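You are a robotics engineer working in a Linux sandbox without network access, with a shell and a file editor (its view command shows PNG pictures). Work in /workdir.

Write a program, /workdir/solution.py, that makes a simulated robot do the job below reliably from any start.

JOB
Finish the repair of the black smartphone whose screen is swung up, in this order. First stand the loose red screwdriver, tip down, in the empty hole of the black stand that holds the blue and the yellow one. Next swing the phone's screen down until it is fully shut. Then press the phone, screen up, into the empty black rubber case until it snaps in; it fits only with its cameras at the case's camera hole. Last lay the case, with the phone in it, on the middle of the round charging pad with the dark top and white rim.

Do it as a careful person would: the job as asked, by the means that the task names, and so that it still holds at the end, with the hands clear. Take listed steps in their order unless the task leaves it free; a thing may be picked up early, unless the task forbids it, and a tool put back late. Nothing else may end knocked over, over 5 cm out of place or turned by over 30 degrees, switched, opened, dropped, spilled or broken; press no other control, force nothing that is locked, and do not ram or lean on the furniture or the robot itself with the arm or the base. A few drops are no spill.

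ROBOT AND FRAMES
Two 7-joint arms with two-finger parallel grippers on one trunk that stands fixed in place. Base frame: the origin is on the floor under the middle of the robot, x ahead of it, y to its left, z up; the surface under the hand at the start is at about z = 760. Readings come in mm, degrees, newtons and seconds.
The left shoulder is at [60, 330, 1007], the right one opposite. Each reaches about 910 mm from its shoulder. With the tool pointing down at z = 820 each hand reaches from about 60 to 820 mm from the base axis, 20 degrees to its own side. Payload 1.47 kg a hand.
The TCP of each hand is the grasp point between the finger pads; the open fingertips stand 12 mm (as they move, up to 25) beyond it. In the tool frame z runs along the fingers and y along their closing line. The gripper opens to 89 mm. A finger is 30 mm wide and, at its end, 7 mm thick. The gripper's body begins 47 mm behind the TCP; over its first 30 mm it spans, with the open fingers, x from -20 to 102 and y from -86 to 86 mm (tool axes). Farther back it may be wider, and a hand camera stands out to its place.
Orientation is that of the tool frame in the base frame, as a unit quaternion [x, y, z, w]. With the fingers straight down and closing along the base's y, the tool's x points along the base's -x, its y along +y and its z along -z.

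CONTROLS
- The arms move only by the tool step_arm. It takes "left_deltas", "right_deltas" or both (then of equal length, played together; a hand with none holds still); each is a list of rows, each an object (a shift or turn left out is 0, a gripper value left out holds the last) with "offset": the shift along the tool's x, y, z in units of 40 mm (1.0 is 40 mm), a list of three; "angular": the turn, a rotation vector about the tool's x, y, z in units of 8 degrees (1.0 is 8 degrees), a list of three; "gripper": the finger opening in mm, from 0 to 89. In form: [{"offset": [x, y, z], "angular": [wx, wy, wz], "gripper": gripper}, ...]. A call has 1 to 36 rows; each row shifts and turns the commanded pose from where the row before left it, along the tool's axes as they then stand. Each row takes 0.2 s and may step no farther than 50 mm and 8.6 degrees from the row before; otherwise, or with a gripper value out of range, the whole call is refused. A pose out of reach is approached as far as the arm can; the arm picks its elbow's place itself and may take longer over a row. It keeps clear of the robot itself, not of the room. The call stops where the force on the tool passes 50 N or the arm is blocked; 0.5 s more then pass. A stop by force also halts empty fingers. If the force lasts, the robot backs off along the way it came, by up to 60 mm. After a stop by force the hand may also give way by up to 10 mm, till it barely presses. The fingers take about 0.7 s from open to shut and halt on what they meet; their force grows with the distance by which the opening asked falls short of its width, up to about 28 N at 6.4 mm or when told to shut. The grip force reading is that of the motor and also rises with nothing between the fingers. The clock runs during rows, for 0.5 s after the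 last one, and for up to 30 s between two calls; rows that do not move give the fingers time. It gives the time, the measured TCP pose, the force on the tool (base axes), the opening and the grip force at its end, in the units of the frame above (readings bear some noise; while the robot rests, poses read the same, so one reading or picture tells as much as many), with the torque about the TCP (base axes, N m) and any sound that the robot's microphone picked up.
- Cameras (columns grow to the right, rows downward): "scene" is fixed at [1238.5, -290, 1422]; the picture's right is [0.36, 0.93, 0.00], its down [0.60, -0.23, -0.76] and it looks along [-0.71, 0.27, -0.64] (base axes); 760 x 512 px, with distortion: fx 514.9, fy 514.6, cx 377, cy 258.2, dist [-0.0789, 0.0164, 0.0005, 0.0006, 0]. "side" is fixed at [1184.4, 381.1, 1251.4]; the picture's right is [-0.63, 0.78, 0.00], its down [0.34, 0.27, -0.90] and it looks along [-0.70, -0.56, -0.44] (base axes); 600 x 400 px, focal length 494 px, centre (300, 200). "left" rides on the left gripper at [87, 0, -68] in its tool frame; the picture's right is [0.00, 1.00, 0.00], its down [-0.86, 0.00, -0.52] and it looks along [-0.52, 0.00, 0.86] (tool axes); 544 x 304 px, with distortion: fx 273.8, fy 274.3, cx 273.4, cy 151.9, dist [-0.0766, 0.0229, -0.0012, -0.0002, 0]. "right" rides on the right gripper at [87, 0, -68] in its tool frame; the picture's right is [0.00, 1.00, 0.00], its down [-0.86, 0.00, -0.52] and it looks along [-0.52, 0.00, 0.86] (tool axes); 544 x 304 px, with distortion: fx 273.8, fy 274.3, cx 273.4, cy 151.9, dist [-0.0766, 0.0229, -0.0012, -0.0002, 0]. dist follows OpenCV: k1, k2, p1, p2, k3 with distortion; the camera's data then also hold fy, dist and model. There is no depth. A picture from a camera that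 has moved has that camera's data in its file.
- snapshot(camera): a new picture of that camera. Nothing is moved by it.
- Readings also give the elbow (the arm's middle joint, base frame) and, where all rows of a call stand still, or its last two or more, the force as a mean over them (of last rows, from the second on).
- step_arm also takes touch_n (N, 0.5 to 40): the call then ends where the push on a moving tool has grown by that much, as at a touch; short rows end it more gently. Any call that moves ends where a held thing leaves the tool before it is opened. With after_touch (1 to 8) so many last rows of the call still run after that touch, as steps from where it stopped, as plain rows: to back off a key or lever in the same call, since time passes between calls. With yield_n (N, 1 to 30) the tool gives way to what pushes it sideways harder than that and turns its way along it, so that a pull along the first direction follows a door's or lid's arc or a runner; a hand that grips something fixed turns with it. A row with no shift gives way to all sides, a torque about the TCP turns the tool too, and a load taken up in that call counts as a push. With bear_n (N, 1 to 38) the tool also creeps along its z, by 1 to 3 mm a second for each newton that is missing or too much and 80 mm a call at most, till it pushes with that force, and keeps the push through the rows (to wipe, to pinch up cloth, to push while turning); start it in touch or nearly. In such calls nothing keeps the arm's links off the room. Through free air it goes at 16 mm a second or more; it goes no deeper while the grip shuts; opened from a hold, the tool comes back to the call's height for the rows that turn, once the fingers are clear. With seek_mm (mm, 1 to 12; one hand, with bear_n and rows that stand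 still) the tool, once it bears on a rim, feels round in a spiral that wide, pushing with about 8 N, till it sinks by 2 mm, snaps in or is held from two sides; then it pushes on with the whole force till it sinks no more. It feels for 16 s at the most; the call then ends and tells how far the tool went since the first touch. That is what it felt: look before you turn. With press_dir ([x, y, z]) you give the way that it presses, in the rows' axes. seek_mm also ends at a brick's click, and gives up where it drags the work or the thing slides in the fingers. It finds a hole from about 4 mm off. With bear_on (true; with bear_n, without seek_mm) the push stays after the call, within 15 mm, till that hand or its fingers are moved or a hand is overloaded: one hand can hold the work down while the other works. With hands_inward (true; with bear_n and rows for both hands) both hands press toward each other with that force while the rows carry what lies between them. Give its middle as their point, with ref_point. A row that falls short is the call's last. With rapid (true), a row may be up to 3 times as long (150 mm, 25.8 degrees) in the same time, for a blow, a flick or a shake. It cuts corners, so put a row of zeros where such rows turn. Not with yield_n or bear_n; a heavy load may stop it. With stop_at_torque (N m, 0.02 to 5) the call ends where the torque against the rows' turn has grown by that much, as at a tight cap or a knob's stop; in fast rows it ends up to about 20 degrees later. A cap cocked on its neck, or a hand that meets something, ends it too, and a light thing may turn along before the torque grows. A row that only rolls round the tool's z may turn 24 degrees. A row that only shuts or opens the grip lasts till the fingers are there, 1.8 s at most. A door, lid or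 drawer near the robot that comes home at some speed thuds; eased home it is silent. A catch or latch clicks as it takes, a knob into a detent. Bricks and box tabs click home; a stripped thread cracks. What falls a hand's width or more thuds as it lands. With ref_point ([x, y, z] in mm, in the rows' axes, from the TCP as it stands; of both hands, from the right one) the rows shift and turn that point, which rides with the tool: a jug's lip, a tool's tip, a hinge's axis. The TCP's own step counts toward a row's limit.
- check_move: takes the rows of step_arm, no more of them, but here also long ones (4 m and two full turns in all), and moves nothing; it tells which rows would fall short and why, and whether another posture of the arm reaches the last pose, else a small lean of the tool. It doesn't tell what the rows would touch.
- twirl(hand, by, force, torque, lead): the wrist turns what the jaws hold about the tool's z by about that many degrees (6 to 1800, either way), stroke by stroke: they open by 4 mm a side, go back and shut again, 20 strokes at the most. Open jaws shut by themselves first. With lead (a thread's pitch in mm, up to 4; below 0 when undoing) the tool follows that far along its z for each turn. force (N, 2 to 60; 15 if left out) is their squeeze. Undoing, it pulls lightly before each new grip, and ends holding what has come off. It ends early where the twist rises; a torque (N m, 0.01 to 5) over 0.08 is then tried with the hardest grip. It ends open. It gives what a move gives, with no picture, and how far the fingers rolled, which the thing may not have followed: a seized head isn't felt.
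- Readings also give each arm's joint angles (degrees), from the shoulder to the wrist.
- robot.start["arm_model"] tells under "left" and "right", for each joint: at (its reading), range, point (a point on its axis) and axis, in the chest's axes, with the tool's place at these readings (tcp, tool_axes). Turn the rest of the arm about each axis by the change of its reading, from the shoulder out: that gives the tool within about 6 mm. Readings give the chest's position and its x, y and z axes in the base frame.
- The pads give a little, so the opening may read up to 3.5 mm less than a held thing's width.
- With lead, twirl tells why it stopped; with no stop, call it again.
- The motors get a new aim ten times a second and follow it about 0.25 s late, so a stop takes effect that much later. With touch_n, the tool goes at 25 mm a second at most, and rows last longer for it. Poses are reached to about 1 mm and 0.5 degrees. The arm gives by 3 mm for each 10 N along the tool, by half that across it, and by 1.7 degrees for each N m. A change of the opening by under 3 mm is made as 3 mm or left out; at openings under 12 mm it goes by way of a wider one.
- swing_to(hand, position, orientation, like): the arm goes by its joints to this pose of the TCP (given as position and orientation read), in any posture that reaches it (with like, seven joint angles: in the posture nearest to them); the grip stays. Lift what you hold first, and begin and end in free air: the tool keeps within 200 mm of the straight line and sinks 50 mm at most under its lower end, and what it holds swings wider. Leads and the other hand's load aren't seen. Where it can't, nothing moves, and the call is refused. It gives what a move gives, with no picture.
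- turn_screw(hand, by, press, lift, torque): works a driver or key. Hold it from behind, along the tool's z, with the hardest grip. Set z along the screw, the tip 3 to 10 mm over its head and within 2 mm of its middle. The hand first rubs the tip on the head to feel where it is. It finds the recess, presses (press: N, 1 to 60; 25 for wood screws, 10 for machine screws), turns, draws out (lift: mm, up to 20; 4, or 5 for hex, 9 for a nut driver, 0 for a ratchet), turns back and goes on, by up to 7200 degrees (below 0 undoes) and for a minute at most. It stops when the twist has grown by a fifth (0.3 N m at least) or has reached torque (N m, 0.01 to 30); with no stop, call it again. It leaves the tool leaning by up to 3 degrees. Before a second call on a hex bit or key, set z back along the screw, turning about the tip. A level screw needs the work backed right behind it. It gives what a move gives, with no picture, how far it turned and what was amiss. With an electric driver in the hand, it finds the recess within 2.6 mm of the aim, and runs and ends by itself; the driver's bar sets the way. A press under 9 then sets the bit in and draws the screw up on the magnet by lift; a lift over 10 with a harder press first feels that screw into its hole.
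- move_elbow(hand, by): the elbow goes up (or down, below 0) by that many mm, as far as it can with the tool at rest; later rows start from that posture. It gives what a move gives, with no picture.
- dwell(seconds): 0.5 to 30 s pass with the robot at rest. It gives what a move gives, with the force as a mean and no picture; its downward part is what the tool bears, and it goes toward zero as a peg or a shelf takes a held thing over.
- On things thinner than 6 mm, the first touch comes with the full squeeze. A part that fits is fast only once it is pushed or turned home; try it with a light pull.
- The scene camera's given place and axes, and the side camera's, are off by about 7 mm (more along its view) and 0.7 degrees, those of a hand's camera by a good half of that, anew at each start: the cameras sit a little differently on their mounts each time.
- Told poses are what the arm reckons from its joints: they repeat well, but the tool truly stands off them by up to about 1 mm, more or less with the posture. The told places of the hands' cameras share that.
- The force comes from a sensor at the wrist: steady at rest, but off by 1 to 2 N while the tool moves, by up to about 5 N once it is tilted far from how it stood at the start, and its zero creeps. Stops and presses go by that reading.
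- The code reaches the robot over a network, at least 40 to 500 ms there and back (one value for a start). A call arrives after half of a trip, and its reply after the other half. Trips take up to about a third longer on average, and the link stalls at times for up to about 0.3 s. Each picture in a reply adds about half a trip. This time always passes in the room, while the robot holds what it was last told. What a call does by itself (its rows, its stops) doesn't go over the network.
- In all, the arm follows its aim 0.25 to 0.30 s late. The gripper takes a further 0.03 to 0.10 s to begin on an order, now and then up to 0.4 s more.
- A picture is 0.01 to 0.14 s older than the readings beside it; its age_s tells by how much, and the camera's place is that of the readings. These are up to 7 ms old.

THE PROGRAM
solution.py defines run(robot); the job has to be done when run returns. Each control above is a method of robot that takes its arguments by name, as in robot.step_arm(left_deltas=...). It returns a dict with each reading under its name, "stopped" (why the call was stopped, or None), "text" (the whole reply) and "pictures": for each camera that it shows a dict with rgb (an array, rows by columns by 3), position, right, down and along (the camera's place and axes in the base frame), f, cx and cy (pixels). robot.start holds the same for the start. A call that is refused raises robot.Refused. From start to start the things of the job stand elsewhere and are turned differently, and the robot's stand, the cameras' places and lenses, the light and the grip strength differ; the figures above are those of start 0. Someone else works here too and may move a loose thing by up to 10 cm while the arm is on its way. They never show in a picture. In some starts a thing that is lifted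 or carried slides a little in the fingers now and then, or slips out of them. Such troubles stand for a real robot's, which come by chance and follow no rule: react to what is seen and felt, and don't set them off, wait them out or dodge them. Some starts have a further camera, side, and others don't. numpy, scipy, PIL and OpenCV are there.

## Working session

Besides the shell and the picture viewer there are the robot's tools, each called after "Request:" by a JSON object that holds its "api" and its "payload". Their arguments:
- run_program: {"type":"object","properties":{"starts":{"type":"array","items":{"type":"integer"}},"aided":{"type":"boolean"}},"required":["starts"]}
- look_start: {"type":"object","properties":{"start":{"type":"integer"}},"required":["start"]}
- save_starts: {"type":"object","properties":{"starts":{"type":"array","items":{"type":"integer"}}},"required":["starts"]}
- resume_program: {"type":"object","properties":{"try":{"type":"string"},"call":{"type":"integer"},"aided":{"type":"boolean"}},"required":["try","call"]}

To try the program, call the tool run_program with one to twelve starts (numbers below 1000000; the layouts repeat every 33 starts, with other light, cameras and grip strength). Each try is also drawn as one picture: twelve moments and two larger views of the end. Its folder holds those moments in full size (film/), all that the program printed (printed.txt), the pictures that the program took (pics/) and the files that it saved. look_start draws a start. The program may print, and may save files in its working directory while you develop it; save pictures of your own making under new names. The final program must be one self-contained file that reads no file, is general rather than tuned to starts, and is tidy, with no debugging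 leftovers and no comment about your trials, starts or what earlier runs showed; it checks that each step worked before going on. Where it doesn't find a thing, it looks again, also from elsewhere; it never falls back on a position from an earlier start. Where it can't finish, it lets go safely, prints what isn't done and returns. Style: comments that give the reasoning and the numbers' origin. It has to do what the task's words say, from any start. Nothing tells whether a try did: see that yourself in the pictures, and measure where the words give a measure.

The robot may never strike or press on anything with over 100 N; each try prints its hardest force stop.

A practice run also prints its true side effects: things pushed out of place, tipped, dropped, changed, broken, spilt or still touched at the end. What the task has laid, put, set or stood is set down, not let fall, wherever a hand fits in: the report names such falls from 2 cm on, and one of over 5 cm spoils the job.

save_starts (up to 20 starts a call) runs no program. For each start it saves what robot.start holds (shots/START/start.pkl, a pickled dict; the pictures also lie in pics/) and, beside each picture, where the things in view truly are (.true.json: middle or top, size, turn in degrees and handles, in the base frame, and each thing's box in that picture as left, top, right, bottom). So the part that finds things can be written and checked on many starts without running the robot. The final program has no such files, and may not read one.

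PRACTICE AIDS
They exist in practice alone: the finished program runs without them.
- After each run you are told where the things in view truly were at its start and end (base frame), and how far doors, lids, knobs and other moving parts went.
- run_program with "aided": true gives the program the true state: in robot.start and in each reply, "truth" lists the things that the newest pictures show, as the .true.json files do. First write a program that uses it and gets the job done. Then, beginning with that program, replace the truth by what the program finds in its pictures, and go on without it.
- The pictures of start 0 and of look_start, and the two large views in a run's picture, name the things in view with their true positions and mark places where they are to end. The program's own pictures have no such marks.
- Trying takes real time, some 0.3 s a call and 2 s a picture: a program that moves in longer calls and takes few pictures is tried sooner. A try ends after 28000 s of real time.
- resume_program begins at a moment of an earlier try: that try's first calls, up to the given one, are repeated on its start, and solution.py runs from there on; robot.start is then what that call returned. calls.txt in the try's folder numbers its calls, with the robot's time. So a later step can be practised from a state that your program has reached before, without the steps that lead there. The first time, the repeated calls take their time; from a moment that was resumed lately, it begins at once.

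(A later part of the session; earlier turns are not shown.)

```bash
cd /workdir && ls && cat mk.sh t.sh lg.sh && wc -l src/* && cat src/m0*
```

```text
__pycache__
dev
lg.sh
mk.sh
old
pics
runs
sheet.py
shots
solution.py
src
start0
t.sh
up.py
v
#!/bin/bash
cd /workdir; cat src/m0.py src/v0.py src/v1.py src/v2.py src/j0.py src/j1.py $(ls src/j[2-8].py 2>/dev/null) src/j9.py dev/note.py "$@" > solution.py; python3 -m py_compile solution.py && echo built
#!/bin/bash
cd /workdir; (cat src/m0.py src/v0.py src/v1.py src/v2.py src/j0.py src/j1.py $(ls src/j[2-8].py 2>/dev/null) dev/ld2.py; cat) > /tmp/t$$.py; python3 /tmp/t$$.py
#!/bin/bash
# condensed log of runs
for r in "$@"; do echo "== $r"; grep -v -E "guess|refused|posture|sockets|close_in|heard|recognise|screen touch" runs/$r/log.txt | sed -E 's/  +/ /g; s/\[ /[/g; s/ \]/]/g; s/(watch|peek|rise|seek|top|pressed|inserted|down|slid|laid|pad) [a-z ]+ \[[^]]*\] yaw [-0-9.]+/\1/' | cut -c1-150 | head -${N:-40}; done
  126 src/j0.py
  130 src/j1.py
  202 src/j2.py
   33 src/j9.py
  263 src/m0.py
   99 src/v0.py
  149 src/v1.py
   72 src/v2.py
 1074 total
import collections
import copy
import itertools

import cv2
import numpy as np
from scipy import ndimage
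from scipy.optimize import least_squares
from scipy.sparse.csgraph import connected_components
from scipy.spatial.distance import cdist
from scipy.spatial.transform import Rotation

UP = np.array([0.0, 0.0, 1.0])
TABLE = 760.0
CRUISE = TABLE + 195
HIGH = TABLE + 300
CAMERA_AT = np.array([87.0, 0.0, -68.0])
CAMERA_LEAN = 31.2
SIDE = {"left": 1, "right": -1}


class Trouble(Exception):
    """A step can't go on as planned."""


def unit(v):
    return np.asarray(v, float) / np.linalg.norm(v)
def turn(axis, degrees):
    return Rotation.from_rotvec(unit(axis) * degrees, degrees=True).as_matrix()
def heading(degrees):
    return np.array([np.cos(np.radians(degrees)), np.sin(np.radians(degrees)), 0.0])
def bearing(v):
    return float(np.degrees(np.arctan2(v[1], v[0])))
def wrap(degrees):
    return (degrees + 180) % 360 - 180
def apart(a, b):
    return float(np.linalg.norm(np.subtract(a[:2], b[:2])))
def tool(yaw, pitch=0.0):
    """camera side toward heading(yaw)"""
    return turn(UP, yaw) @ np.diag([1.0, -1.0, -1.0]) @ turn([0, 1, 0], pitch)
def fingertip(opening):
    return float(np.interp(opening, [0, 12, 30, 50, 72, 80, 89], [23.8, 24.8, 24.5, 22.4, 17.6, 15.2, 11.6]))


class Pose:
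    def __init__(self, p, R):
        self.p, self.R = np.array(p, float), R
    @property
    def yaw(self):
        return bearing(self.R[:, 0])
    def point(self, local):
        return self.p + np.asarray(local, float) @ self.R.T
    def local(self, points):
        return (np.asarray(points, float) - self.p) @ self.R
    def __mul__(self, other):
        return Pose(self.point(other.p), self.R @ other.R)
    def inverse(self):
        return Pose(-self.p @ self.R, self.R.T)
    def __add__(self, shift):
        return Pose(self.p + shift, self.R)
    def at_height(self, z):
        return self + (z - self.p[2]) * UP
    def at_least(self, z):
        return self.at_height(max(z, self.p[2]))


def swing_and_roll(a, b):
    axis = np.cross(a.R[:, 2], b.R[:, 2])
    swing = axis / (np.linalg.norm(axis) + 1e-12) * np.degrees(np.arctan2(np.linalg.norm(axis), a.R[:, 2] @ b.R[:, 2]))
    rest = (Rotation.from_rotvec(swing, degrees=True).as_matrix() @ a.R).T @ b.R
    return swing, bearing(rest[:, 0])

def path(start, poses, laps, step, angle):
    line = [start]
    for b, lap in zip(poses, laps):
        a = line[-1]
        swing, roll = swing_and_roll(a, b)
        roll += 360 * lap
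        n = int(max(np.linalg.norm(b.p - a.p) / step, np.hypot(np.linalg.norm(swing), roll) / angle)) + 1
        line += [Pose(a.p + (b.p - a.p) * t, Rotation.from_rotvec(swing * t, degrees=True).as_matrix() @ a.R @ turn(UP, roll * t))
                 for t in np.arange(1, n + 1) / n]
    return line

def to_rows(line):
    return [{"offset": (a.local(b.p) / 40).tolist(),
             "angular": (Rotation.from_matrix(a.R.T @ b.R).as_rotvec(degrees=True) / 8).tolist()}
            for a, b in zip(line, line[1:])]


class Hand:
    def __init__(self, robot, name, readings):
        self.robot, self.name, self.readings = robot, name, readings
        self.shoulder = np.array([60.0, 330.0 * SIDE[name], 1007.0])
        self.mount = np.zeros(6)
        self.sounds = []
        self.load = None
        self.grip_pose = None
        self.load_width = 0.0
        self.trail = []

    def read(self, key):
        return np.array(self.readings[self.name + "_" + key], float)
    @property
    def pose(self):
        return Pose(self.read("position"), Rotation.from_quat(self.read("orientation")).as_matrix())
    @property
    def opening(self):
        return float(self.read("grip_width"))

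    def take(self, reply):
        self.readings.update(reply)
        if reply.get("heard"):
            self.sounds.append(str(reply["heard"]))
        return reply.get("stopped")
    def heard(self, *words):
        return any(word in sound for sound in self.sounds for word in words)

    def send(self, rows, **options):
        for i in range(0, len(rows), 36):
            stopped = self.take(self.robot.step_arm(**{self.name + "_deltas": rows[i:i + 36]}, **options))
            if stopped:
                return stopped
        return None

    def move(self, poses, laps=None, step=45, angle=8, **options):
        line = path(self.pose, poses, laps or [0] * len(poses), step, angle)
        stopped = self.send(to_rows(line), **options)
        self.trail += [self.pose] if stopped or options else line[1:]
        return stopped

    def wrist_ways(self, poses, wrist):
        ways = [(abs(wrist), wrist, [])]
        for a, b in zip(poses, poses[1:]):
            change = swing_and_roll(a, b)[1] + wrap(bearing(b.p - self.shoulder) - bearing(a.p - self.shoulder))
            free = np.trace(a.R.T @ b.R) < 2.97 and min(a.p[2], b.p[2]) > TABLE + 150
            ways = [(max(worst, abs(w + change + 360 * k), 100) + 20 * abs(k), w + change + 360 * k, laps + [k])
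                    for worst, w, laps in ways for k in ((0, -1, 1) if free else (0,))]
        return sorted(ways)

    def strain(self, poses):
        reaches = [apart(pose.p - 200 * pose.R[:, 2], self.shoulder) for pose in poses]
        reach = max(reaches)
        wrist = self.wrist_ways(poses, wrap(bearing(poses[0].p - self.shoulder) - poses[0].yaw))[0][0]
        if reach > 780 or wrist > 215:
            return np.inf
        return reach / 200 + max(reach - 650, 0) / 10 + max(300 - min(reaches), 0) / 25 + max(wrist - 150, 0) / 5

    def plan(self, poses):
        for worst, _, laps in self.wrist_ways([self.pose, *poses], -SIDE[self.name] * self.read("joint angles")[6])[:3]:
            rows = to_rows(path(self.pose, poses, laps, 400, 60))
            if worst < 215 and not any("short" in key for key in self.robot.check_move(**{self.name + "_deltas": rows})):
                return laps
        return None

    @property
    def holds(self):
        return self.load is not None and abs(self.opening - self.load_width) < 4

    def check_load(self):
        if self.load and not self.holds:
            raise Trouble(f"the {self.load.name} slipped out of the fingers")

    def rise(self, height):
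        for _ in range(2):
            if self.pose.p[2] < height - 5:
                self.move([self.pose.at_height(height)])

    def go(self, *poses, laps=None, step=45, angle=8):
        stopped = self.move(poses, laps, step, angle)
        self.check_load()
        if stopped and "held thing" not in stopped:
            raise Trouble(f"the {self.name} arm was {stopped}")
        if np.linalg.norm(self.pose.p - poses[-1].p) > 3:
            self.move(poses[-1:])
        if np.linalg.norm(self.pose.p - poses[-1].p) > 5:
            raise Trouble(f"the {self.name} arm fell short")

    def swing(self, goal):
        upright = abs(self.read("joint angles")[4]) < 75 and self.pose.R[2, 2] < -0.8
        height = CRUISE if upright else HIGH
        self.rise(height)
        goal, outward = goal.at_least(height), bearing(goal.p - self.shoulder)
        like = [-SIDE[self.name] * outward, 10, 0, 110, 0, 60, -SIDE[self.name] * wrap(outward - goal.yaw)]
        try:
            stopped = self.take(self.robot.swing_to(hand=self.name, position=goal.p.tolist(), like=like,
                                                    orientation=Rotation.from_matrix(goal.R).as_quat().tolist()))
        except self.robot.Refused:
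            return False
        return not stopped

    def travel(self, goal, *then):
        if not self.swing(goal):
            return False
        if then or np.linalg.norm(self.pose.p - goal.p) > 5:
            if not self.plan([goal, *then]):
                return False
            self.go(goal)
        return True

    def park(self):
        spot = Pose([350, 450 * SIDE[self.name], HIGH + 30], tool(0))
        if np.linalg.norm(self.pose.p - spot.p) > 20:
            self.swing(spot)

    def settle(self, goal):
        for _ in range(4):
            now = self.pose
            twist = Rotation.from_matrix(now.R.T @ goal.R).as_rotvec(degrees=True)
            if apart(goal.p, now.p) < 0.25 and np.linalg.norm(twist) < 0.2:
                break
            self.send([{"offset": (0.6 * now.local(goal.p) / 40).tolist(), "angular": (0.6 * twist / 8).tolist()}])

    def touch(self, goal, force=3.0, step=2.0):
        stopped = self.move([goal], step=step, angle=2, touch_n=force)
        self.check_load()
        return bool(stopped)

    def press_until(self, *sounds):
        for force in (12, 24, 32, 38):
            if not self.heard(*sounds):
                self.send([{}] * 6, bear_n=force)
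        return self.heard(*sounds)

    def set_opening(self, opening):
        self.load = None
        self.send([{"gripper": opening}])

    def grasp(self, model, pose):
        before = self.opening
        self.set_opening(0)
        if not model.width - 4 < self.opening < model.width + 2:
            trouble = Trouble(f"the fingers shut to {self.opening:.0f} mm, not on the {model.name}")
            self.set_opening(min(before, 89))
            raise trouble
        self.load, self.load_width, self.grip_pose = model, self.opening, self.pose.inverse() * pose
        self.trail = [self.pose]

    def placing(self, pose):
        return pose * self.grip_pose.inverse()

    def release(self):
        self.set_opening(min(self.opening + (14 if self.opening < 30 else 7), 89))

    def put_back(self):
        origin = self.trail[0]
        self.go(*[pose.at_least(origin.p[2] + 12) for pose in reversed(self.trail)])
        self.touch(origin + -2 * UP)

    def look(self, past_load=True):
        reply = self.robot.snapshot(camera=self.name)
        self.take(reply)
        view = View(reply["pictures"][self.name], self.mount, self.pose, self.opening)
        return view.without((self.pose * self.grip_pose).point(self.load.hull)) if self.load and past_load else view

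    def look_at(self, point, yaw, pitch):
        R = tool(yaw, pitch)
        along, camera = R @ turn([0, 1, 0], -CAMERA_LEAN) @ UP, R @ CAMERA_AT
        pose = Pose(point - camera + along * (CRUISE + camera[2] - point[2]) / along[2], R)
        if not self.travel(pose):
            return None
        if self.opening < 80:
            self.set_opening(89)
        return self.look()
```

```bash
cd /workdir && cat src/v0* src/v1*
```

```text
class View:
    def __init__(self, picture, mount, tool_pose=None, opening=0.0):
        self.rgb = np.asarray(picture["rgb"], np.float32)
        self.told_place = np.array(picture["position"], float)
        self.told_axes = np.array([picture["right"], picture["down"], picture["along"]], float).T
        self.focal = np.array([picture["f"], picture.get("fy", picture["f"])])
        self.centre = np.array([picture["cx"], picture["cy"]])
        self.dist = picture.get("dist", [0] * 5)
        self.mount, self.tool_pose = mount, tool_pose
        self.clear = np.ones(self.rgb.shape[:2], np.uint8)
        if tool_pose is not None:
            for side in (-1, 1):
                self.hide(tool_pose.point([(x, side * (opening / 2 + y), fingertip(opening) + z) for x in (-17, 17)
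                                           for y, z in ((-2, 2), (9, 2), (-2, -45), (13, -18), (26, -45))]))
    def hide(self, corners):
        cv2.fillConvexPoly(self.clear, cv2.convexHull(self.pixels(corners)[0].round().astype(np.int32)), 0)
    def without(self, corners):
        view = copy.copy(self)
        if corners is not None:
            view.clear = self.clear.copy()
            view.hide(corners)
        return view
    @property
    def place(self):
        return self.told_place + self.told_axes @ self.mount[:3]
    @property
    def axes(self):
        return self.told_axes @ Rotation.from_rotvec(self.mount[3:], degrees=True).as_matrix()
    def pixels(self, points):
        local = (np.asarray(points) - self.place) @ self.axes
        depth = np.maximum(local[..., 2], 1.0)
        x, y = np.clip(local[..., 0] / depth, -1.4, 1.4), np.clip(local[..., 1] / depth, -1.4, 1.4)
        k1, k2, p1, p2, k3 = self.dist
        r2 = x * x + y * y
        radial = 1 + r2 * (k1 + r2 * (k2 + r2 * k3))
        bent = np.stack([x * radial + 2 * p1 * x * y + p2 * (r2 + 2 * x * x),
                         y * radial + 2 * p2 * x * y + p1 * (r2 + 2 * y * y)], -1)
        return bent * self.focal + self.centre, depth
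    def sample(self, pixels, image=None):
        pixels = np.asarray(pixels, np.float32)
        seen = cv2.remap(self.clear[:-1, :-1], pixels, None, cv2.INTER_NEAREST) > 0
        return cv2.remap(self.rgb if image is None else image, pixels, None, cv2.INTER_LINEAR, borderMode=cv2.BORDER_REPLICATE), seen
    def colours(self, points, image=None):
        return self.sample(self.pixels(points)[0], image)

def grid(centre, half, step, z):
    x, y = (np.arange(-h, h + step / 2, step) + c for c, h in zip(centre, np.broadcast_to(half, 2)))
    return np.stack(np.meshgrid(x, y, [z], indexing="ij"), -1)[:, :, 0]

CAL=[2.0,0.1]
def calibrate(views):
    mount = views[0].mount
    plane = grid(np.mean([v.place for v in views], axis=0), 450, 1.3, TABLE + 4)
    flats = []
    for view in views:
        colour, seen = view.colours(plane)
        grey = np.log(colour.sum(2) + 40)
        grey -= cv2.GaussianBlur(grey, None, 5)
        seen &= np.linalg.norm(plane - view.place, axis=2) < 600
        flats.append((np.clip(128 + 150 * grey, 0, 255).astype(np.uint8), cv2.erode(seen.astype(np.uint8), np.ones((17, 17)))))
    pairs = []
    for (a, (flat_a, seen_a)), (b, (flat_b, seen_b)) in itertools.combinations(zip(views, flats), 2):
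        here = cv2.goodFeaturesToTrack(flat_a, 250, 0.05, 8, mask=seen_a & seen_b, blockSize=7)
        if here is None or np.linalg.norm(a.place - b.place) < 40:
            continue
        there = cv2.calcOpticalFlowPyrLK(flat_a, flat_b, here, None, winSize=(15, 15), maxLevel=2)[0]
        back = cv2.calcOpticalFlowPyrLK(flat_b, flat_a, there, None, winSize=(15, 15), maxLevel=2)[0]
        good = (np.linalg.norm(back - here, axis=2)[:, 0] < 0.3) & (np.linalg.norm(there - here, axis=2)[:, 0] < 15)
        rays = [(plane[0, 0] + 1.3 * np.c_[spots[good, 0, ::-1], np.zeros(good.sum())] - v.place) @ v.axes
                for v, spots in ((a, here), (b, there))]
        pairs.append((a, b, *rays))
    def misses(guess):
        mount[:] = guess
        gaps = [guess / [4, 4, 4, 0.4, 0.4, 0.4] * 0.5]
        for a, b, ray_a, ray_b in pairs:
            ray_a, ray_b, base = ray_a @ a.axes.T, ray_b @ b.axes.T, b.place - a.place
            across = np.cross(ray_a, ray_b)
            size = np.linalg.norm(across, axis=1)
            height = a.place[2] + ray_a[:, 2] * (np.cross(base, ray_b) * across).sum(1) / size ** 2 - TABLE
            gaps += [across @ base / size, (height - CAL[0]) * CAL[1]]
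            DBG.setdefault('h', {})[id(a), id(b)] = height
        return np.concatenate(gaps)
    for scale in (2.0, 0.4):
        mount[:] = least_squares(misses, mount.copy(), loss="cauchy", f_scale=scale, x_scale=[4, 4, 4, 0.4, 0.4, 0.4]).x

def top_view(views, plane):
    colours, weights = [], []
    for view in views:
        colour, seen = view.colours(plane)
        ray = view.place - plane
        reach = np.linalg.norm(ray, axis=2)
        colours.append(colour)
        weights.append(seen * (ray[..., 2] / reach) ** 4 / reach + 1e-12)
    colours, weights = np.array(colours), np.array(weights)
    order = np.argsort(colours.sum(3), axis=0)
    below = np.cumsum(np.take_along_axis(weights, order, 0), axis=0)
    middle = np.take_along_axis(order, (below < below[-1] / 2).sum(0, keepdims=True), 0)
    return np.take_along_axis(colours, middle[..., None], 0)[0], below[-1] > 1e-8

def ramp(value, low, high):
    return np.clip((value - low) / (high - low), 0, 1)
def unblack(c):
    return 2 * c.max(-1) - c.min(-1)
def dark(c):
    return ramp(np.log(unblack(c) + 1), np.log(125), np.log(48))
def light(c):
    return ramp(np.log(c.min(-1) + 1), np.log(45), np.log(190))
def red(c):
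    return ramp(redness(c) / (c[..., 0] + c[..., 1] + 20), 0.1, 0.4) * (c[..., 0] > c[..., 2])
def blue(c):
    return ramp((c[..., 2] - c[..., :2].max(-1)) / (c[..., 2] + c[..., 1] + 20), 0.1, 0.25)
def yellow(c):
    return ramp((c[..., :2].min(-1) - c[..., 2]) / (c[..., 2] + c[..., 1] + 20), 0.38, 0.55)
def green(c):
    return ramp(c[..., 1] - np.maximum(c[..., 0], c[..., 2]), 25, 50)
def brightness(c):
    return c.max(-1)
def redness(c):
    return c[..., 0] - 2 * c[..., 1] + c[..., 2]

class Box:
    def __init__(self, x0, x1, y0, y1, radius=0.0):
        self.middle = np.array([x0 + x1, y0 + y1]) / 2
        self.core = np.abs([x1 - x0, y1 - y0]) / 2 - radius
        self.radius = radius
    def distance(self, points):
        q = np.abs(points[..., :2] - self.middle) - self.core
        return np.linalg.norm(np.maximum(q, 0), axis=-1) + np.minimum(q.max(-1), 0) - self.radius
    def rim(self, low, high, inward=False):
        angles = np.arange(7.5, 360, 15) if self.core.any() else np.arange(2.5, 360, 5)
        normals = [heading(a)[:2] for a in angles]
        spots = [np.sign(n) * self.core + n * self.radius for n in normals]
        for axis, side in itertools.product((0, 1), (-1, 1)):
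            n, along = np.eye(2)[axis] * side, np.eye(2)[1 - axis]
            for s in np.linspace(-1, 1, int(self.core[1 - axis] / 1.3)):
                normals.append(n)
                spots.append(n * (self.core + self.radius) + along * self.core * s)
        return edges(np.array(spots) + self.middle, np.array(normals) * (-1 if inward else 1), low, high)

def edges(spots, normals, low, high):
    return np.c_[spots, np.broadcast_to(low, len(spots)), np.broadcast_to(high, len(spots)), normals]

LYING = np.array([20, 20, 0.02, 0.02, 0.02, 20, 1])
PROPPED = np.array([20, 20, 10, 5, 5, 20, 0.5])
class Model:
    def __init__(self, name, tests, outline, tone, enough, turns=360, tall=None, size=(0, 0, 0), slack=LYING):
        self.name, self.tests, self.outline, self.tone = name, tests, outline, tone
        self.enough, self.turns, self.tall = enough, turns, tall
        self.width, self.slack = size[1], slack
        self.hull = (np.array(list(itertools.product((-1, 1), (-1, 1), (0, 2)))) * size / 2)

INSIDE, AROUND = (-99, -1), (2, 8)
CASE_BOX, CASE_HOLE = Box(-76, 76, -39, 39, 14), Box(42, 67, -33, -7.5, 6)
PHONE_BOX = Box(-73, 73, -36, 36, 11.5)
PLATES = [Box(-66, -51, 4, 29), Box(-38, -25, -29, -13), Box(46, 69, -29, -4)]
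HANDLE = Box(-33, 55, -5.5, 5.5, 2)
STAND_BOX = Box(-45, 45, -22, 22, 5)
SOCKETS = (-28.5, 0.0, 28.5)
PAD_TOP = Box(-39.5, 39.5, -39.5, 39.5, 39.5)

CASE = Model("case", [(dark, 5, CASE_BOX, (-12, -2), AROUND), (dark, 5, CASE_BOX, INSIDE, AROUND), (dark, 2, CASE_HOLE, (1.5, 6), (-99, -3))],
             np.r_[CASE_BOX.rim(1.5, 9), CASE_HOLE.rim(0.5, 1.3, inward=True)], unblack, 0.4)
SHUT_PHONE = Model("shut phone", [(dark, 5, PHONE_BOX, (-12, -3), AROUND), (dark, 5, PHONE_BOX, INSIDE, AROUND)],
                   PHONE_BOX.rim(7, 7), unblack, 0.3, turns=180, size=(146, 72, 8))
CASED_PHONE = Model("phone in its case", CASE.tests[:2], CASE_BOX.rim(1.5, 9), unblack, 0.3, turns=180, size=(152, 78, 10))
OPEN_PHONE = Model("open phone", [(light, 5, plate, INSIDE, (1, 4)) for plate in PLATES]
                   + [(light, 5, PHONE_BOX, (-2, 0.5), AROUND), (dark, 5, PHONE_BOX, (-7, -3), (-1.5, 0.5))],
                   np.concatenate([plate.rim(5, 5, inward=True) for plate in PLATES] + [Box(-71, 71, -34, 34, 10).rim(6, 6)]), brightness, 0.15,
                   tall=(Box(-73, 73, -46, -35), 80))
def driver_outline():
    along = np.arange(-22, 54, 2.5)
    radius = np.interp(along, [-23, 0, 15, 38, 55], [6, 6, 5, 5, 5.8])
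    sides = [edges(np.c_[along, side * radius], np.tile([0, side], (len(along), 1)), 6, 6) for side in (-1, 1)]
    ends = [edges(np.c_[[x] * 5, np.linspace(-1, 1, 5)], np.tile([np.sign(x), 0], (5, 1)), 6 - r, 6 + r) for x, r in ((-33, 2.5), (55, 5))]
    return np.concatenate(sides + ends)
DRIVER = Model("red screwdriver", [(red, 6, HANDLE, INSIDE, AROUND), (red, 6, Box(35, 55, -5, 5), INSIDE, AROUND), (red, 6, Box(-33, -13, -5, 5), INSIDE, AROUND),
                                   (light, 6, Box(-54, -35, -2.5, 2.5), INSIDE, (1, 5))],
               driver_outline(), lambda c: -redness(c), 0.35, size=(110, 12, 12), slack=np.array([20, 20, 4, 0.02, 3, 20, 1]))
STAND = Model("driver stand", [(dark, 4, STAND_BOX, INSIDE, AROUND), (dark, 4, STAND_BOX, (-5, -1), (1, 5))]
              + [(colour, 80, Box(-36, 36, -8, 8, 8), (-99, 0), (30, 40), 0.03) for colour in (blue, yellow)],
              STAND_BOX.rim(0.5, 4), unblack, 0.4, turns=180,
              tall=(Box(-40, 40, -11.5, 11.5), 41))
PAD = Model("charging pad", [(light, 10, PAD_TOP, (1, 6), (-8, -2)), (light, 10, PAD_TOP, (1, 6), (-35, -8)), (light, 10, PAD_TOP, (1, 6), (10, 16))],
            PAD_TOP.rim(10, 10), lambda c: c.min(-1), 0.28, turns=1)
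PAD_RIM = Model("charging pad", [], Box(-45, 45, -45, 45, 45).rim(3, 9), lambda c: -c.min(-1), 0, turns=1)

def search(model, views, centre, half, step=2.0, count=3):
    plane = grid(centre, np.add(half, 90), step, centre[2])
    tops = {z: top_view(views, plane + z * UP) for z in {test[1] for test in model.tests}}
    maps = [np.where(tops[z][1], shade(tops[z][0]), 0.3 * (shade in (dark, light))).astype(np.float32) for shade, z, *_ in model.tests]
    spots = grid((0, 0), step * (88 // step), step, 0)
    yaws, scores = np.arange(0, model.turns, 4), []
    for yaw in yaws:
        product = 1.0
        for shades, test in zip(maps, model.tests):
            box, bands, cap = test[2], test[3:5], (test[5:] or (1,))[0]
            d = box.distance(spots @ turn(UP, yaw))
            more, less = (ramp(d - inner, -step / 2, step / 2) - ramp(d - outer, -step / 2, step / 2) for inner, outer in bands)
            product = product * np.clip(cv2.filter2D(shades, -1, (more / more.sum() - less / less.sum()).astype(np.float32)) / cap, 0.01, 1)
        scores.append(product)
    best, which = np.max(scores, 0) ** (1 / len(maps)), np.argmax(scores, 0)
    best[(np.abs(plane[..., :2] - centre[:2]) > half).any(-1)] = -1
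    found = []
    for _ in range(count):
        at = np.unravel_index(best.argmax(), best.shape)
        found.append((float(best[at]), Pose(plane[at], turn(UP, yaws[which[at]]))))
        best[np.linalg.norm(plane - plane[at], axis=2) < 50] = -1
    return found

def fit(model, views, pose, slack=LYING, reaches=(5, 3, 1.5, 1.5)):
    moved = np.zeros(7)
    spots, low, high = model.outline[:, :2], model.outline[:, 2], model.outline[:, 3]
    normals = np.c_[model.outline[:, 4:], np.zeros(len(spots))]
    tones = [model.tone(cv2.GaussianBlur(v.rgb, None, 0.7)) for v in views]
    for reach in reaches:
        offsets, rows, gaps, strengths = np.linspace(-reach, reach, 41), [], [], []
        for view, tone in zip(views, tones):
            eye = pose.local(view.place)
            facing = ((eye[:2] - spots) * normals[:, :2]).sum(1) > 0
            points = np.c_[spots, np.where(facing, low, high)]
            ray = points - eye
            pixel = np.linalg.norm(ray, axis=1) / view.focal[0]
            lines = points[:, None] + normals[:, None] * (offsets + moved[6] * pixel[:, None])[..., None]
            values, seen = view.colours(pose.point(lines), tone)
            slope = ndimage.gaussian_filter1d(values, 2.0, axis=1, order=1, mode="nearest") / (offsets[1] - offsets[0])
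            peak = (slope * (1 - 0.5 * (offsets / reach) ** 2)).argmax(1)
            steepest = slope[np.arange(len(peak)), peak]
            weight = np.maximum(slope - 0.5 * steepest[:, None], 1e-9) * (np.abs(np.arange(41) - peak[:, None]) <= 10)
            pull = normals - np.outer((normals * ray).sum(1) / ray[:, 2], UP)
            use = seen.all(1)
            if model.tall:
                box, top = model.tall
                climb = np.linspace(0, 1, 12)[:, None] * (top - points[:, 2]) / ray[:, 2]
                use &= (points[:, 2] > top) | (box.distance(points + climb[..., None] * ray) > 0).all(0)
            rows.append(np.c_[pull, np.radians(np.cross(points, pull)), pixel][use])
            gaps.append((weight @ offsets / weight.sum(1))[use])
            strengths.append((steepest * pixel)[use])
        rows, gaps, sharp = np.concatenate(rows), np.concatenate(gaps), ramp(np.concatenate(strengths), 2, 8)
        change = np.zeros(7)
        for _ in range(6):
            weight = sharp / (1 + ((gaps - rows @ change) / (reach / 4)) ** 2)
            change = np.linalg.solve(rows.T * weight @ rows + np.diag(slack ** -2.0), rows.T * weight @ gaps - moved / slack ** 2)
        moved += change
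        pose = pose * Pose(change[:3], Rotation.from_rotvec(change[3:6], degrees=True).as_matrix())
    DBG.update(swell=moved[6],res=gaps-rows@change,rows=rows,sharp=sharp)
    return pose, float(np.sum(sharp * (np.abs(gaps - rows @ change) < 0.8)) / max(len(gaps), 20))
DBG={}
```

```bash
cd /workdir && cat src/v2* src/j0* src/j1*
```

```text
CORD_RADIUS = 2.5
Way = collections.namedtuple("Way", "cost yaw grip off back aside height")

def trace_cord(views, pad):
    plane = grid(pad, 140, 1.0, pad[2])
    heights = np.arange(-8, 45, 1.0)
    lines = []
    for view in views:
        tone = np.log(unblack(cv2.GaussianBlur(view.rgb, None, 0.7)) + 10)
        sides = cv2.morphologyEx(tone, cv2.MORPH_CLOSE, cv2.getStructuringElement(cv2.MORPH_ELLIPSE, (11, 11)))
        black = np.median(view.colours(grid(pad, 24, 3.0, pad[2]), tone)[0])
        line = ramp(sides - tone, 0.1, 0.3) * ramp(black - tone, -0.15, 0.1)
        lines.append(cv2.GaussianBlur(line.astype(np.float32), None, 1.2))
    agreement = []
    for height in heights:
        line, seen = map(np.array, zip(*(view.colours(plane + height * UP, image) for view, image in zip(views, lines))))
        agreement.append(np.where(seen, line + 0.02, 1).prod(0) ** (1 / np.maximum(seen.sum(0), 1)) * (seen.sum(0) >= min(3, len(views))))
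    agreement = ndimage.gaussian_filter(np.array(agreement), 1.0)
    best, level = agreement.max(0), heights[agreement.argmax(0)]
    crest = (best > 0.45) & (best > 0.93 * cv2.dilate(best, np.ones((3, 3))))
    points = (plane + level[..., None] * UP)[crest & (level > -2)]
    points = points[np.unique(points // 2.5, axis=0, return_index=True)[1]]
    runs = connected_components(cdist(points, points) < 5)[1]
    return points[[np.ptp(points[runs == run], axis=0).max() > 12 for run in runs]].reshape(-1, 3)

def trace_blocks(views, pad):
    plane = grid(pad, 200, 2.0, pad[2] + 18)
    shade, seen = map(np.array, zip(*(view.colours(plane, dark(view.rgb)) for view in views)))
    solid = (np.where(seen, shade, 1).min(0) > 0.4) & (seen.sum(0) >= min(3, len(views))) & (np.linalg.norm(plane - pad, axis=2) > 55)
    solid = ndimage.binary_opening(solid, np.ones((6, 6)))
    return plane[solid & ~ndimage.binary_erosion(solid)][::2] - 13 * UP

def clutter(views, pad):
    plane = grid(pad, 230, 2.0, TABLE)
    rough, count = 0, 0
    for view in views:
        colour, seen = view.colours(plane)
        seen = cv2.erode(seen.astype(np.uint8), np.ones((7, 7)))
        contrast = cv2.morphologyEx(cv2.GaussianBlur(colour, None, 0.8), cv2.MORPH_GRADIENT, np.ones((5, 5))).max(2)
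        rough, count = rough + seen * ramp(contrast, 15, 40), count + seen
    rough = (rough + 0.1) / (count + 0.2) * (np.linalg.norm(plane - pad, axis=2) > 55)
    return plane[::3, ::3].reshape(-1, 3), rough[::3, ::3].ravel()

def ways_onto_pad(views, pad):
    obstacles = np.r_[trace_cord(views, pad), trace_blocks(views, pad)] - pad
    ground, rough = clutter(views, pad)
    places = grid((-81, 0), (81, 39), 3.0, 0)
    height = np.clip(obstacles[:, 2].max(initial=0) + 17, 42, 60)
    ways = []
    for yaw in range(0, 360, 6):
        local, floor = obstacles @ turn(UP, yaw), (ground - pad) @ turn(UP, yaw)
        local = local[Box(-190, 76, -90, 90).distance(local) < 10]
        relative = local - places[:, :, None]
        beside = CASE_BOX.distance(relative)
        over = local[:, 2] - 11
        room_above = beside.min(2, initial=99) - CORD_RADIUS
        room_level = np.where(over > 0, np.hypot(np.maximum(beside, 0), over), np.maximum(beside, 2.5 * over)).min(2, initial=99) - CORD_RADIUS
        relative[..., 1] = np.abs(relative[..., 1]) - np.maximum(local[:, 2], 0) / 5
        room_fingers = Box(-15, 15, 30, 48).distance(relative).min(2, initial=99) - CORD_RADIUS
        for back, aside in itertools.product((0, 30, 60, 84, 108), (0, -12, 12, -24, 24)):
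            swept = Box(-76 - back, 76, min(aside, 0) - 39, max(aside, 0) + 39, 14)
            effort = np.hypot(back, 2 * aside) / 50 + rough[swept.distance(floor) < 10].sum() / 60
            share = np.linspace(1, 0, 1 + int(max(back, abs(aside)) / 3))
            for off, grip in itertools.product((0, -3, 3, -6, 6, -9, 9), (-3, -15, -27, -39, -51)):
                i, j = np.round(54 - share * back / 3).astype(int), np.round(13 + (off + share * aside) / 3).astype(int)
                rooms = room_above[i[0], j[0]], room_level[i, j].min(), room_fingers[i + grip // 3, j].min()
                squeeze = np.maximum(np.subtract((3.5, 1.5, 2), rooms), 0) @ (2, 1.2, 1.2)
                cost = squeeze + effort + 0.4 * abs(off) + 0.05 * off ** 2 + (grip / 28) ** 2
                ways.append(Way(cost, yaw, grip, off, back, aside, height))
    DBG.update(obs=obstacles+pad)
    return [min(way for way in ways if way.yaw // 30 == sector) for sector in range(12)]

def like(model, pose, before):
    """Of a symmetric thing's two poses, the one nearer to how it lay before."""
    flipped = model.turns == 180 and abs(wrap(pose.yaw - before.yaw)) > 90
    return Pose(pose.p, pose.R @ turn(UP, 180 * flipped))

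def recognise(model, views, near, half):
    score, pose = search(model, views, near.p, half, count=1)[0]
    pose, support = fit(model, views, like(model, pose, near), model.slack)
    if model.width > 50:
        propped, better = fit(model, views, pose, PROPPED, (8, 5, 3, 1.5, 1.5))
        if better > support + 0.1 and TABLE - 1 < propped.p[2] < TABLE + 30:
            pose, support = propped, better
    note('recognise', model, pose, len(views), round(score, 2), round(support, 2))
    return pose, score * support


class Bench:
    def __init__(self, robot):
        readings = dict(robot.start)
        self.hands = [Hand(robot, name, readings) for name in SIDE]
        self.surveys = []
        self.poses = {}
        self.close_views = []
        self.rods = None
        self.ways = None
        self.way = None
        self.attempt = 0
        self.survey([View(robot.start["pictures"][hand.name], hand.mount, hand.pose, hand.opening) for hand in self.hands])

    def survey(self, views):
        shift_x, shift_y, twist = ((0, 0, 0), (60, -70, 35), (-40, 80, -35))[len(self.surveys) % 3]
        for hand in self.hands:
            if self.surveys:
                self.make_room(hand)
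            side = SIDE[hand.name]
            for x, y, z, yaw, pitch in ((420, 220, 25, -90, 0), (490, 200, 25, -15, 25), (400, 200, 25, 20, 10), (440, 200, -40, 90, 0)):
                if hand.travel(Pose([x + shift_x, (y + shift_y) * side, HIGH + z], tool((yaw + twist) * side, pitch))):
                    views.append(hand.look())
            if not self.surveys:
                calibrate([view for view in views if view.mount is hand.mount])
            hand.park()
        self.surveys.append(views)
        return views

    def make_room(self, hand):
        for other in self.hands:
            if other is not hand:
                other.park()

    def hands_near(self, point):
        return sorted(self.hands, key=lambda hand: apart(point, hand.shoulder))

    def look_closely(self, point, twist=0):
        for hand in self.hands_near(point):
            self.make_room(hand)
            outward, views = bearing(point - hand.shoulder) + twist, []
            first = 1 if wrap(hand.pose.yaw - outward) > 0 else -1
            for yaw, pitch in ((60, 20), (-60, 20), (0, 10), (130, 0), (-130, 0)):
                view = hand.look_at(point, outward + first * yaw, pitch) if len(views) < 2 else None
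                views += [view] if view else []
            if len(views) == 2:
                return views
        return []

    def inspect(self, model, guess, hidden=None, twist=0):
        before = self.poses.get(model)
        for _ in range(2):
            self.close_views = self.look_closely(guess.p, twist)
            if not self.close_views:
                return None
            pose, rating = recognise(model, [view.without(hidden) for view in self.close_views], guess, 115)
            expected = before and apart(pose.p, before.p) < 25 and abs(wrap(pose.yaw - before.yaw)) < 15
            if rating < model.enough * (0.6 if expected else 1):
                return None
            if apart(pose.p, guess.p) < 40:
                break
            guess = pose
        self.poses[model] = like(model, pose, before or pose)
        return self.poses[model]

    def guesses(self, model, hidden):
        known = [self.poses[model]] if model in self.poses else []
        yield from known * 2
        for views in ([] if known else self.surveys) + [None, None]:
            views = [view.without(hidden) for view in views or self.survey([])]
            ranked = []
            for score, pose in search(model, views, np.array([540, 0, TABLE]), (300, 700), 2.5):
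                nearest = sorted(views, key=lambda view: apart(view.place, pose.p))[:4]
                ranked.append((score * fit(model, nearest, pose, model.slack)[1], pose))
                note('guess', model, pose, round(score, 2), round(ranked[-1][0], 2))
            yield from (pose for rank, pose in sorted(ranked, key=lambda entry: -entry[0]) if rank > model.enough / 3)

    def find(self, model, hidden=None):
        for guess, twist in zip(self.guesses(model, hidden), itertools.cycle((0, 35, -35))):
            pose = self.inspect(model, guess, hidden, twist)
            if pose:
                return pose
        raise Trouble(f"the {model.name} is nowhere to be seen")

    def choose(self, options):
        ranked = sorted(((cost + hand.strain(poses), hand, option, poses) for cost, option, poses in options for hand in self.hands),
                        key=lambda entry: entry[0])
        ranked = [entry for entry in ranked if entry[0] < np.inf][:16]
        skip = self.attempt // 2
        for cost, hand, option, poses in ranked[skip:] + ranked[:skip]:
            self.make_room(hand)
            note('choose', None, None, hand.name, cost)
            if hand.travel(*poses):
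                return hand, option
        raise Trouble("neither arm reaches")

    def close_in(self, hand, model, hover, hidden=None):
        for _ in range(3):
            before, view = self.poses[model], hand.look().without(hidden)
            pose, support = fit(model, [view], before)
            note('close_in', model, pose, round(support, 2))
            if support < 0.5 or apart(pose.p, before.p) > 6:
                raise Trouble(f"the {model.name} is not where it was")
            self.poses[model] = pose
            if apart(pose.p, before.p) < 2.5:
                return pose
            hand.go(hover(pose))
        raise Trouble(f"the {model.name} doesn't lie still")



DRIVER_TIP = np.array([-55.0, 0.0, 6.0])
SOCKET_FLOOR, SOCKET_TOP = TABLE + 4, TABLE + 42

def rod_in(socket, colour, views):
    tops = grid(socket, 24, 2.0, TABLE + 110).reshape(-1, 1, 3)
    foot = socket + 33 * UP
    rods = foot + (tops - foot) * np.linspace(0.2, 1, 16)[:, None]
    scores = np.prod([colour(view.colours(rods)[0]).mean(1) for view in views], axis=0) ** (1 / len(views))
    return scores.max(), np.average(tops[:, 0], axis=0, weights=np.maximum(scores - 0.9 * scores.max(), 1e-9))

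def check_stand(bench):
    stand = bench.find(STAND)
    sockets = stand.point([[x, 0, 0] for x in SOCKETS])
    rods = {colour: [rod_in(socket, colour, bench.close_views) for socket in sockets] for colour in (red, blue, yellow)}
    empty, b, y = max(itertools.permutations(range(3)), key=lambda order: rods[blue][order[1]][0] + rods[yellow][order[2]][0])
    note('sockets', STAND, stand, [[round(float(r[0]), 2) for r in c] for c in rods.values()])
    bench.rods = np.array([*sockets, rods[red][empty][1], rods[blue][b][1], rods[yellow][y][1]])
    sides = [stand.yaw + a for a in ((180, 155, 205, 135, 225), (90, -90), (0, -25, 25, -45, 45))[empty]]
    return sockets[empty], sides, rods[red][empty][0] > 0.45

def driver_grip(driver, lean):
    R = tool(driver.yaw + 180, lean)
    p = driver.point(DRIVER_TIP + [80 + 1.3 * (30 - lean), 0, 0]) - R @ [-10, 0, 20]
    lowest = np.radians(lean)
    return Pose(p, R).at_height(driver.point([25, 0, 0])[2] + 24.8 * np.cos(lowest) + 15 * np.sin(lowest) + 0.3)

def driver_upright(grip_pose, socket, side, tip_height):
    axis = grip_pose.R[:, 0]
    R = tool(side, np.degrees(np.arctan2(axis[0], -axis[2])))
    R = Rotation.from_rotvec(np.cross(R @ axis, UP)).as_matrix() @ R
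    return Pose(np.r_[socket[:2], tip_height] - R @ grip_pose.point(DRIVER_TIP), R)

def watch_driver(hand):
    before = hand.pose * hand.grip_pose
    pose, support = fit(DRIVER, [hand.look(past_load=False)], before, np.array([8, 3, 2, 0.02, 5, 3, 1]), (12, 8, 5, 3, 1.5, 1.5))
    note('watch', DRIVER, pose, round(support, 2), before.local(pose.point(DRIVER_TIP)) - DRIVER_TIP)
    if support < 0.35:
        raise Trouble("the screwdriver has shifted in the fingers")
    hand.grip_pose = hand.pose.inverse() * pose

def carry_to_socket(hand, socket, sides):
    for side, tilt_last in itertools.product(sides, (False, True)):
        over = driver_upright(hand.grip_pose, socket, side, TABLE + 110)
        poses = [hand.pose.at_least(over.p[2]), *[Pose(over.p + 30 * UP, tool(side))] * tilt_last, over, over + -50 * UP]
        laps = hand.plan([*poses, over + -106 * UP])
        if laps:
            hand.go(*poses, laps=laps, step=30, angle=7)
            return side
    raise Trouble(f"the {hand.name} arm can't carry the screwdriver to the stand")

def feel_into_socket(hand, socket, side):
    def at(height, deeper=0.0, across=0.0):
        return driver_upright(hand.grip_pose, socket + turn(UP, side) @ [deeper, across, 0], side, TABLE + height)

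    hand.go(at(50))
    if hand.touch(at(25), step=3):
        raise Trouble("the screwdriver's tip missed the hole")
    for spot in sorted(itertools.product(np.arange(-4.8, 5, 1.6), (0, -1.4, 1.4)), key=lambda spot: np.hypot(spot[0], 2.5 * spot[1])):
        hand.go(at(24.5, *spot))
        met = hand.touch(at(15, *spot), 2.5, step=1)
        note('peck', DRIVER, hand.pose * hand.grip_pose, np.array(spot), met, (hand.pose * hand.grip_pose).point(DRIVER_TIP) - socket, hand.read('force'))
        if not met:
            return hand.touch(at(2, *spot), 2.5, step=1.5)
    raise Trouble("the screwdriver's handle won't enter the hole")

def stand_driver(bench):
    socket, sides, standing = check_stand(bench)
    if standing:
        return
    driver = bench.find(DRIVER)
    options = []
    for lean, side in itertools.product((30, 20), sides):
        grip = driver_grip(driver, lean)
        over, home = (driver_upright(grip.inverse() * driver, socket, side, z) for z in (TABLE + 110, SOCKET_FLOOR))
        options.append((len(options) / 2, (lean, side), [grip + 60 * UP, grip, grip.at_height(over.p[2]), over, home, home + -70 * home.R[:, 2]]))
    hand, (lean, side) = bench.choose(options)
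    hand.set_opening(35)
    bench.close_in(hand, DRIVER, lambda pose: driver_grip(pose, lean) + 60 * UP)
    hand.go(driver_grip(bench.poses[DRIVER], lean) + 20 * UP)
    driver = bench.close_in(hand, DRIVER, lambda pose: driver_grip(pose, lean) + 20 * UP)
    grip = driver_grip(driver, lean)
    hand.touch(grip.at_height(grip.p[2] - (driver.p[2] - TABLE) - 1), 3)
    hand.grasp(DRIVER, driver + (hand.pose.p[2] - grip.p[2]) * UP)
    hand.go(grip + 30 * UP, step=10)

    side = carry_to_socket(hand, socket, sorted(sides, key=lambda other: other != side))
    watch_driver(hand)
    feel_into_socket(hand, socket, side)
    driver = hand.pose * hand.grip_pose
    neck = red(hand.look(past_load=False).colours(driver.point(grid((-27, 0), (3, 2), 1.0, 6)))[0]).mean()
    note('inserted', DRIVER, driver, driver.point(DRIVER_TIP) - socket, neck)
    if neck > 0.3:
        raise Trouble("the screwdriver didn't go into the hole")
    hand.release()
    hand.go(hand.pose + -70 * hand.pose.R[:, 2], step=20)
    bench.poses[DRIVER] = Pose(socket, np.eye(3))
    if not check_stand(bench)[2]:
        raise Trouble("the screwdriver isn't in the stand")


def screen_arc(phone, flip):
    R = tool(phone.yaw + flip)
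    spots = [(0, -45 + 58 * np.cos(a), 8 + 58 * np.sin(a)) for a in np.radians(np.arange(125, 14, -10))]
    spots = [(0, 0, 105), (*spots[0][:2], 105), *spots, (0, 29, 18)]
    return [Pose(phone.point(spot) + fingertip(0) * UP, R) for spot in spots]

def shut_screen(bench):
    lowered = bench.poses.get(SHUT_PHONE)
    phone = lowered and not bench.inspect(OPEN_PHONE, lowered) and bench.inspect(SHUT_PHONE, lowered)
    is_up = not phone
    phone = phone or bench.find(OPEN_PHONE)
    hand, flip = bench.choose([(0, flip, screen_arc(phone, flip)[::7]) for flip in (0, 180)])
    hand.set_opening(0)
    if is_up:
        phone = bench.close_in(hand, OPEN_PHONE, lambda pose: screen_arc(pose, flip)[0])
        hand.sounds.clear()
        hand.go(*screen_arc(phone, flip)[1:3], step=20)
        hand.go(*screen_arc(phone, flip)[3:], step=7)
        bench.poses[SHUT_PHONE] = phone
    latch = screen_arc(phone, flip)[-1]
    hand.go(latch, step=20)
    hand.touch(latch + -14 * UP)
    note('screen touch', None, None, hand.pose.p[2] - fingertip(0) - TABLE, hand.sounds)
    latched = hand.press_until("click") or (not is_up and hand.pose.p[2] < latch.p[2] - 9)
    note('screen pressed', None, None, hand.pose.p[2] - fingertip(0) - TABLE, hand.sounds, hand.read('force'))
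    hand.go(latch + 60 * UP)
    if not latched:
        raise Trouble("the screen didn't click shut")
```

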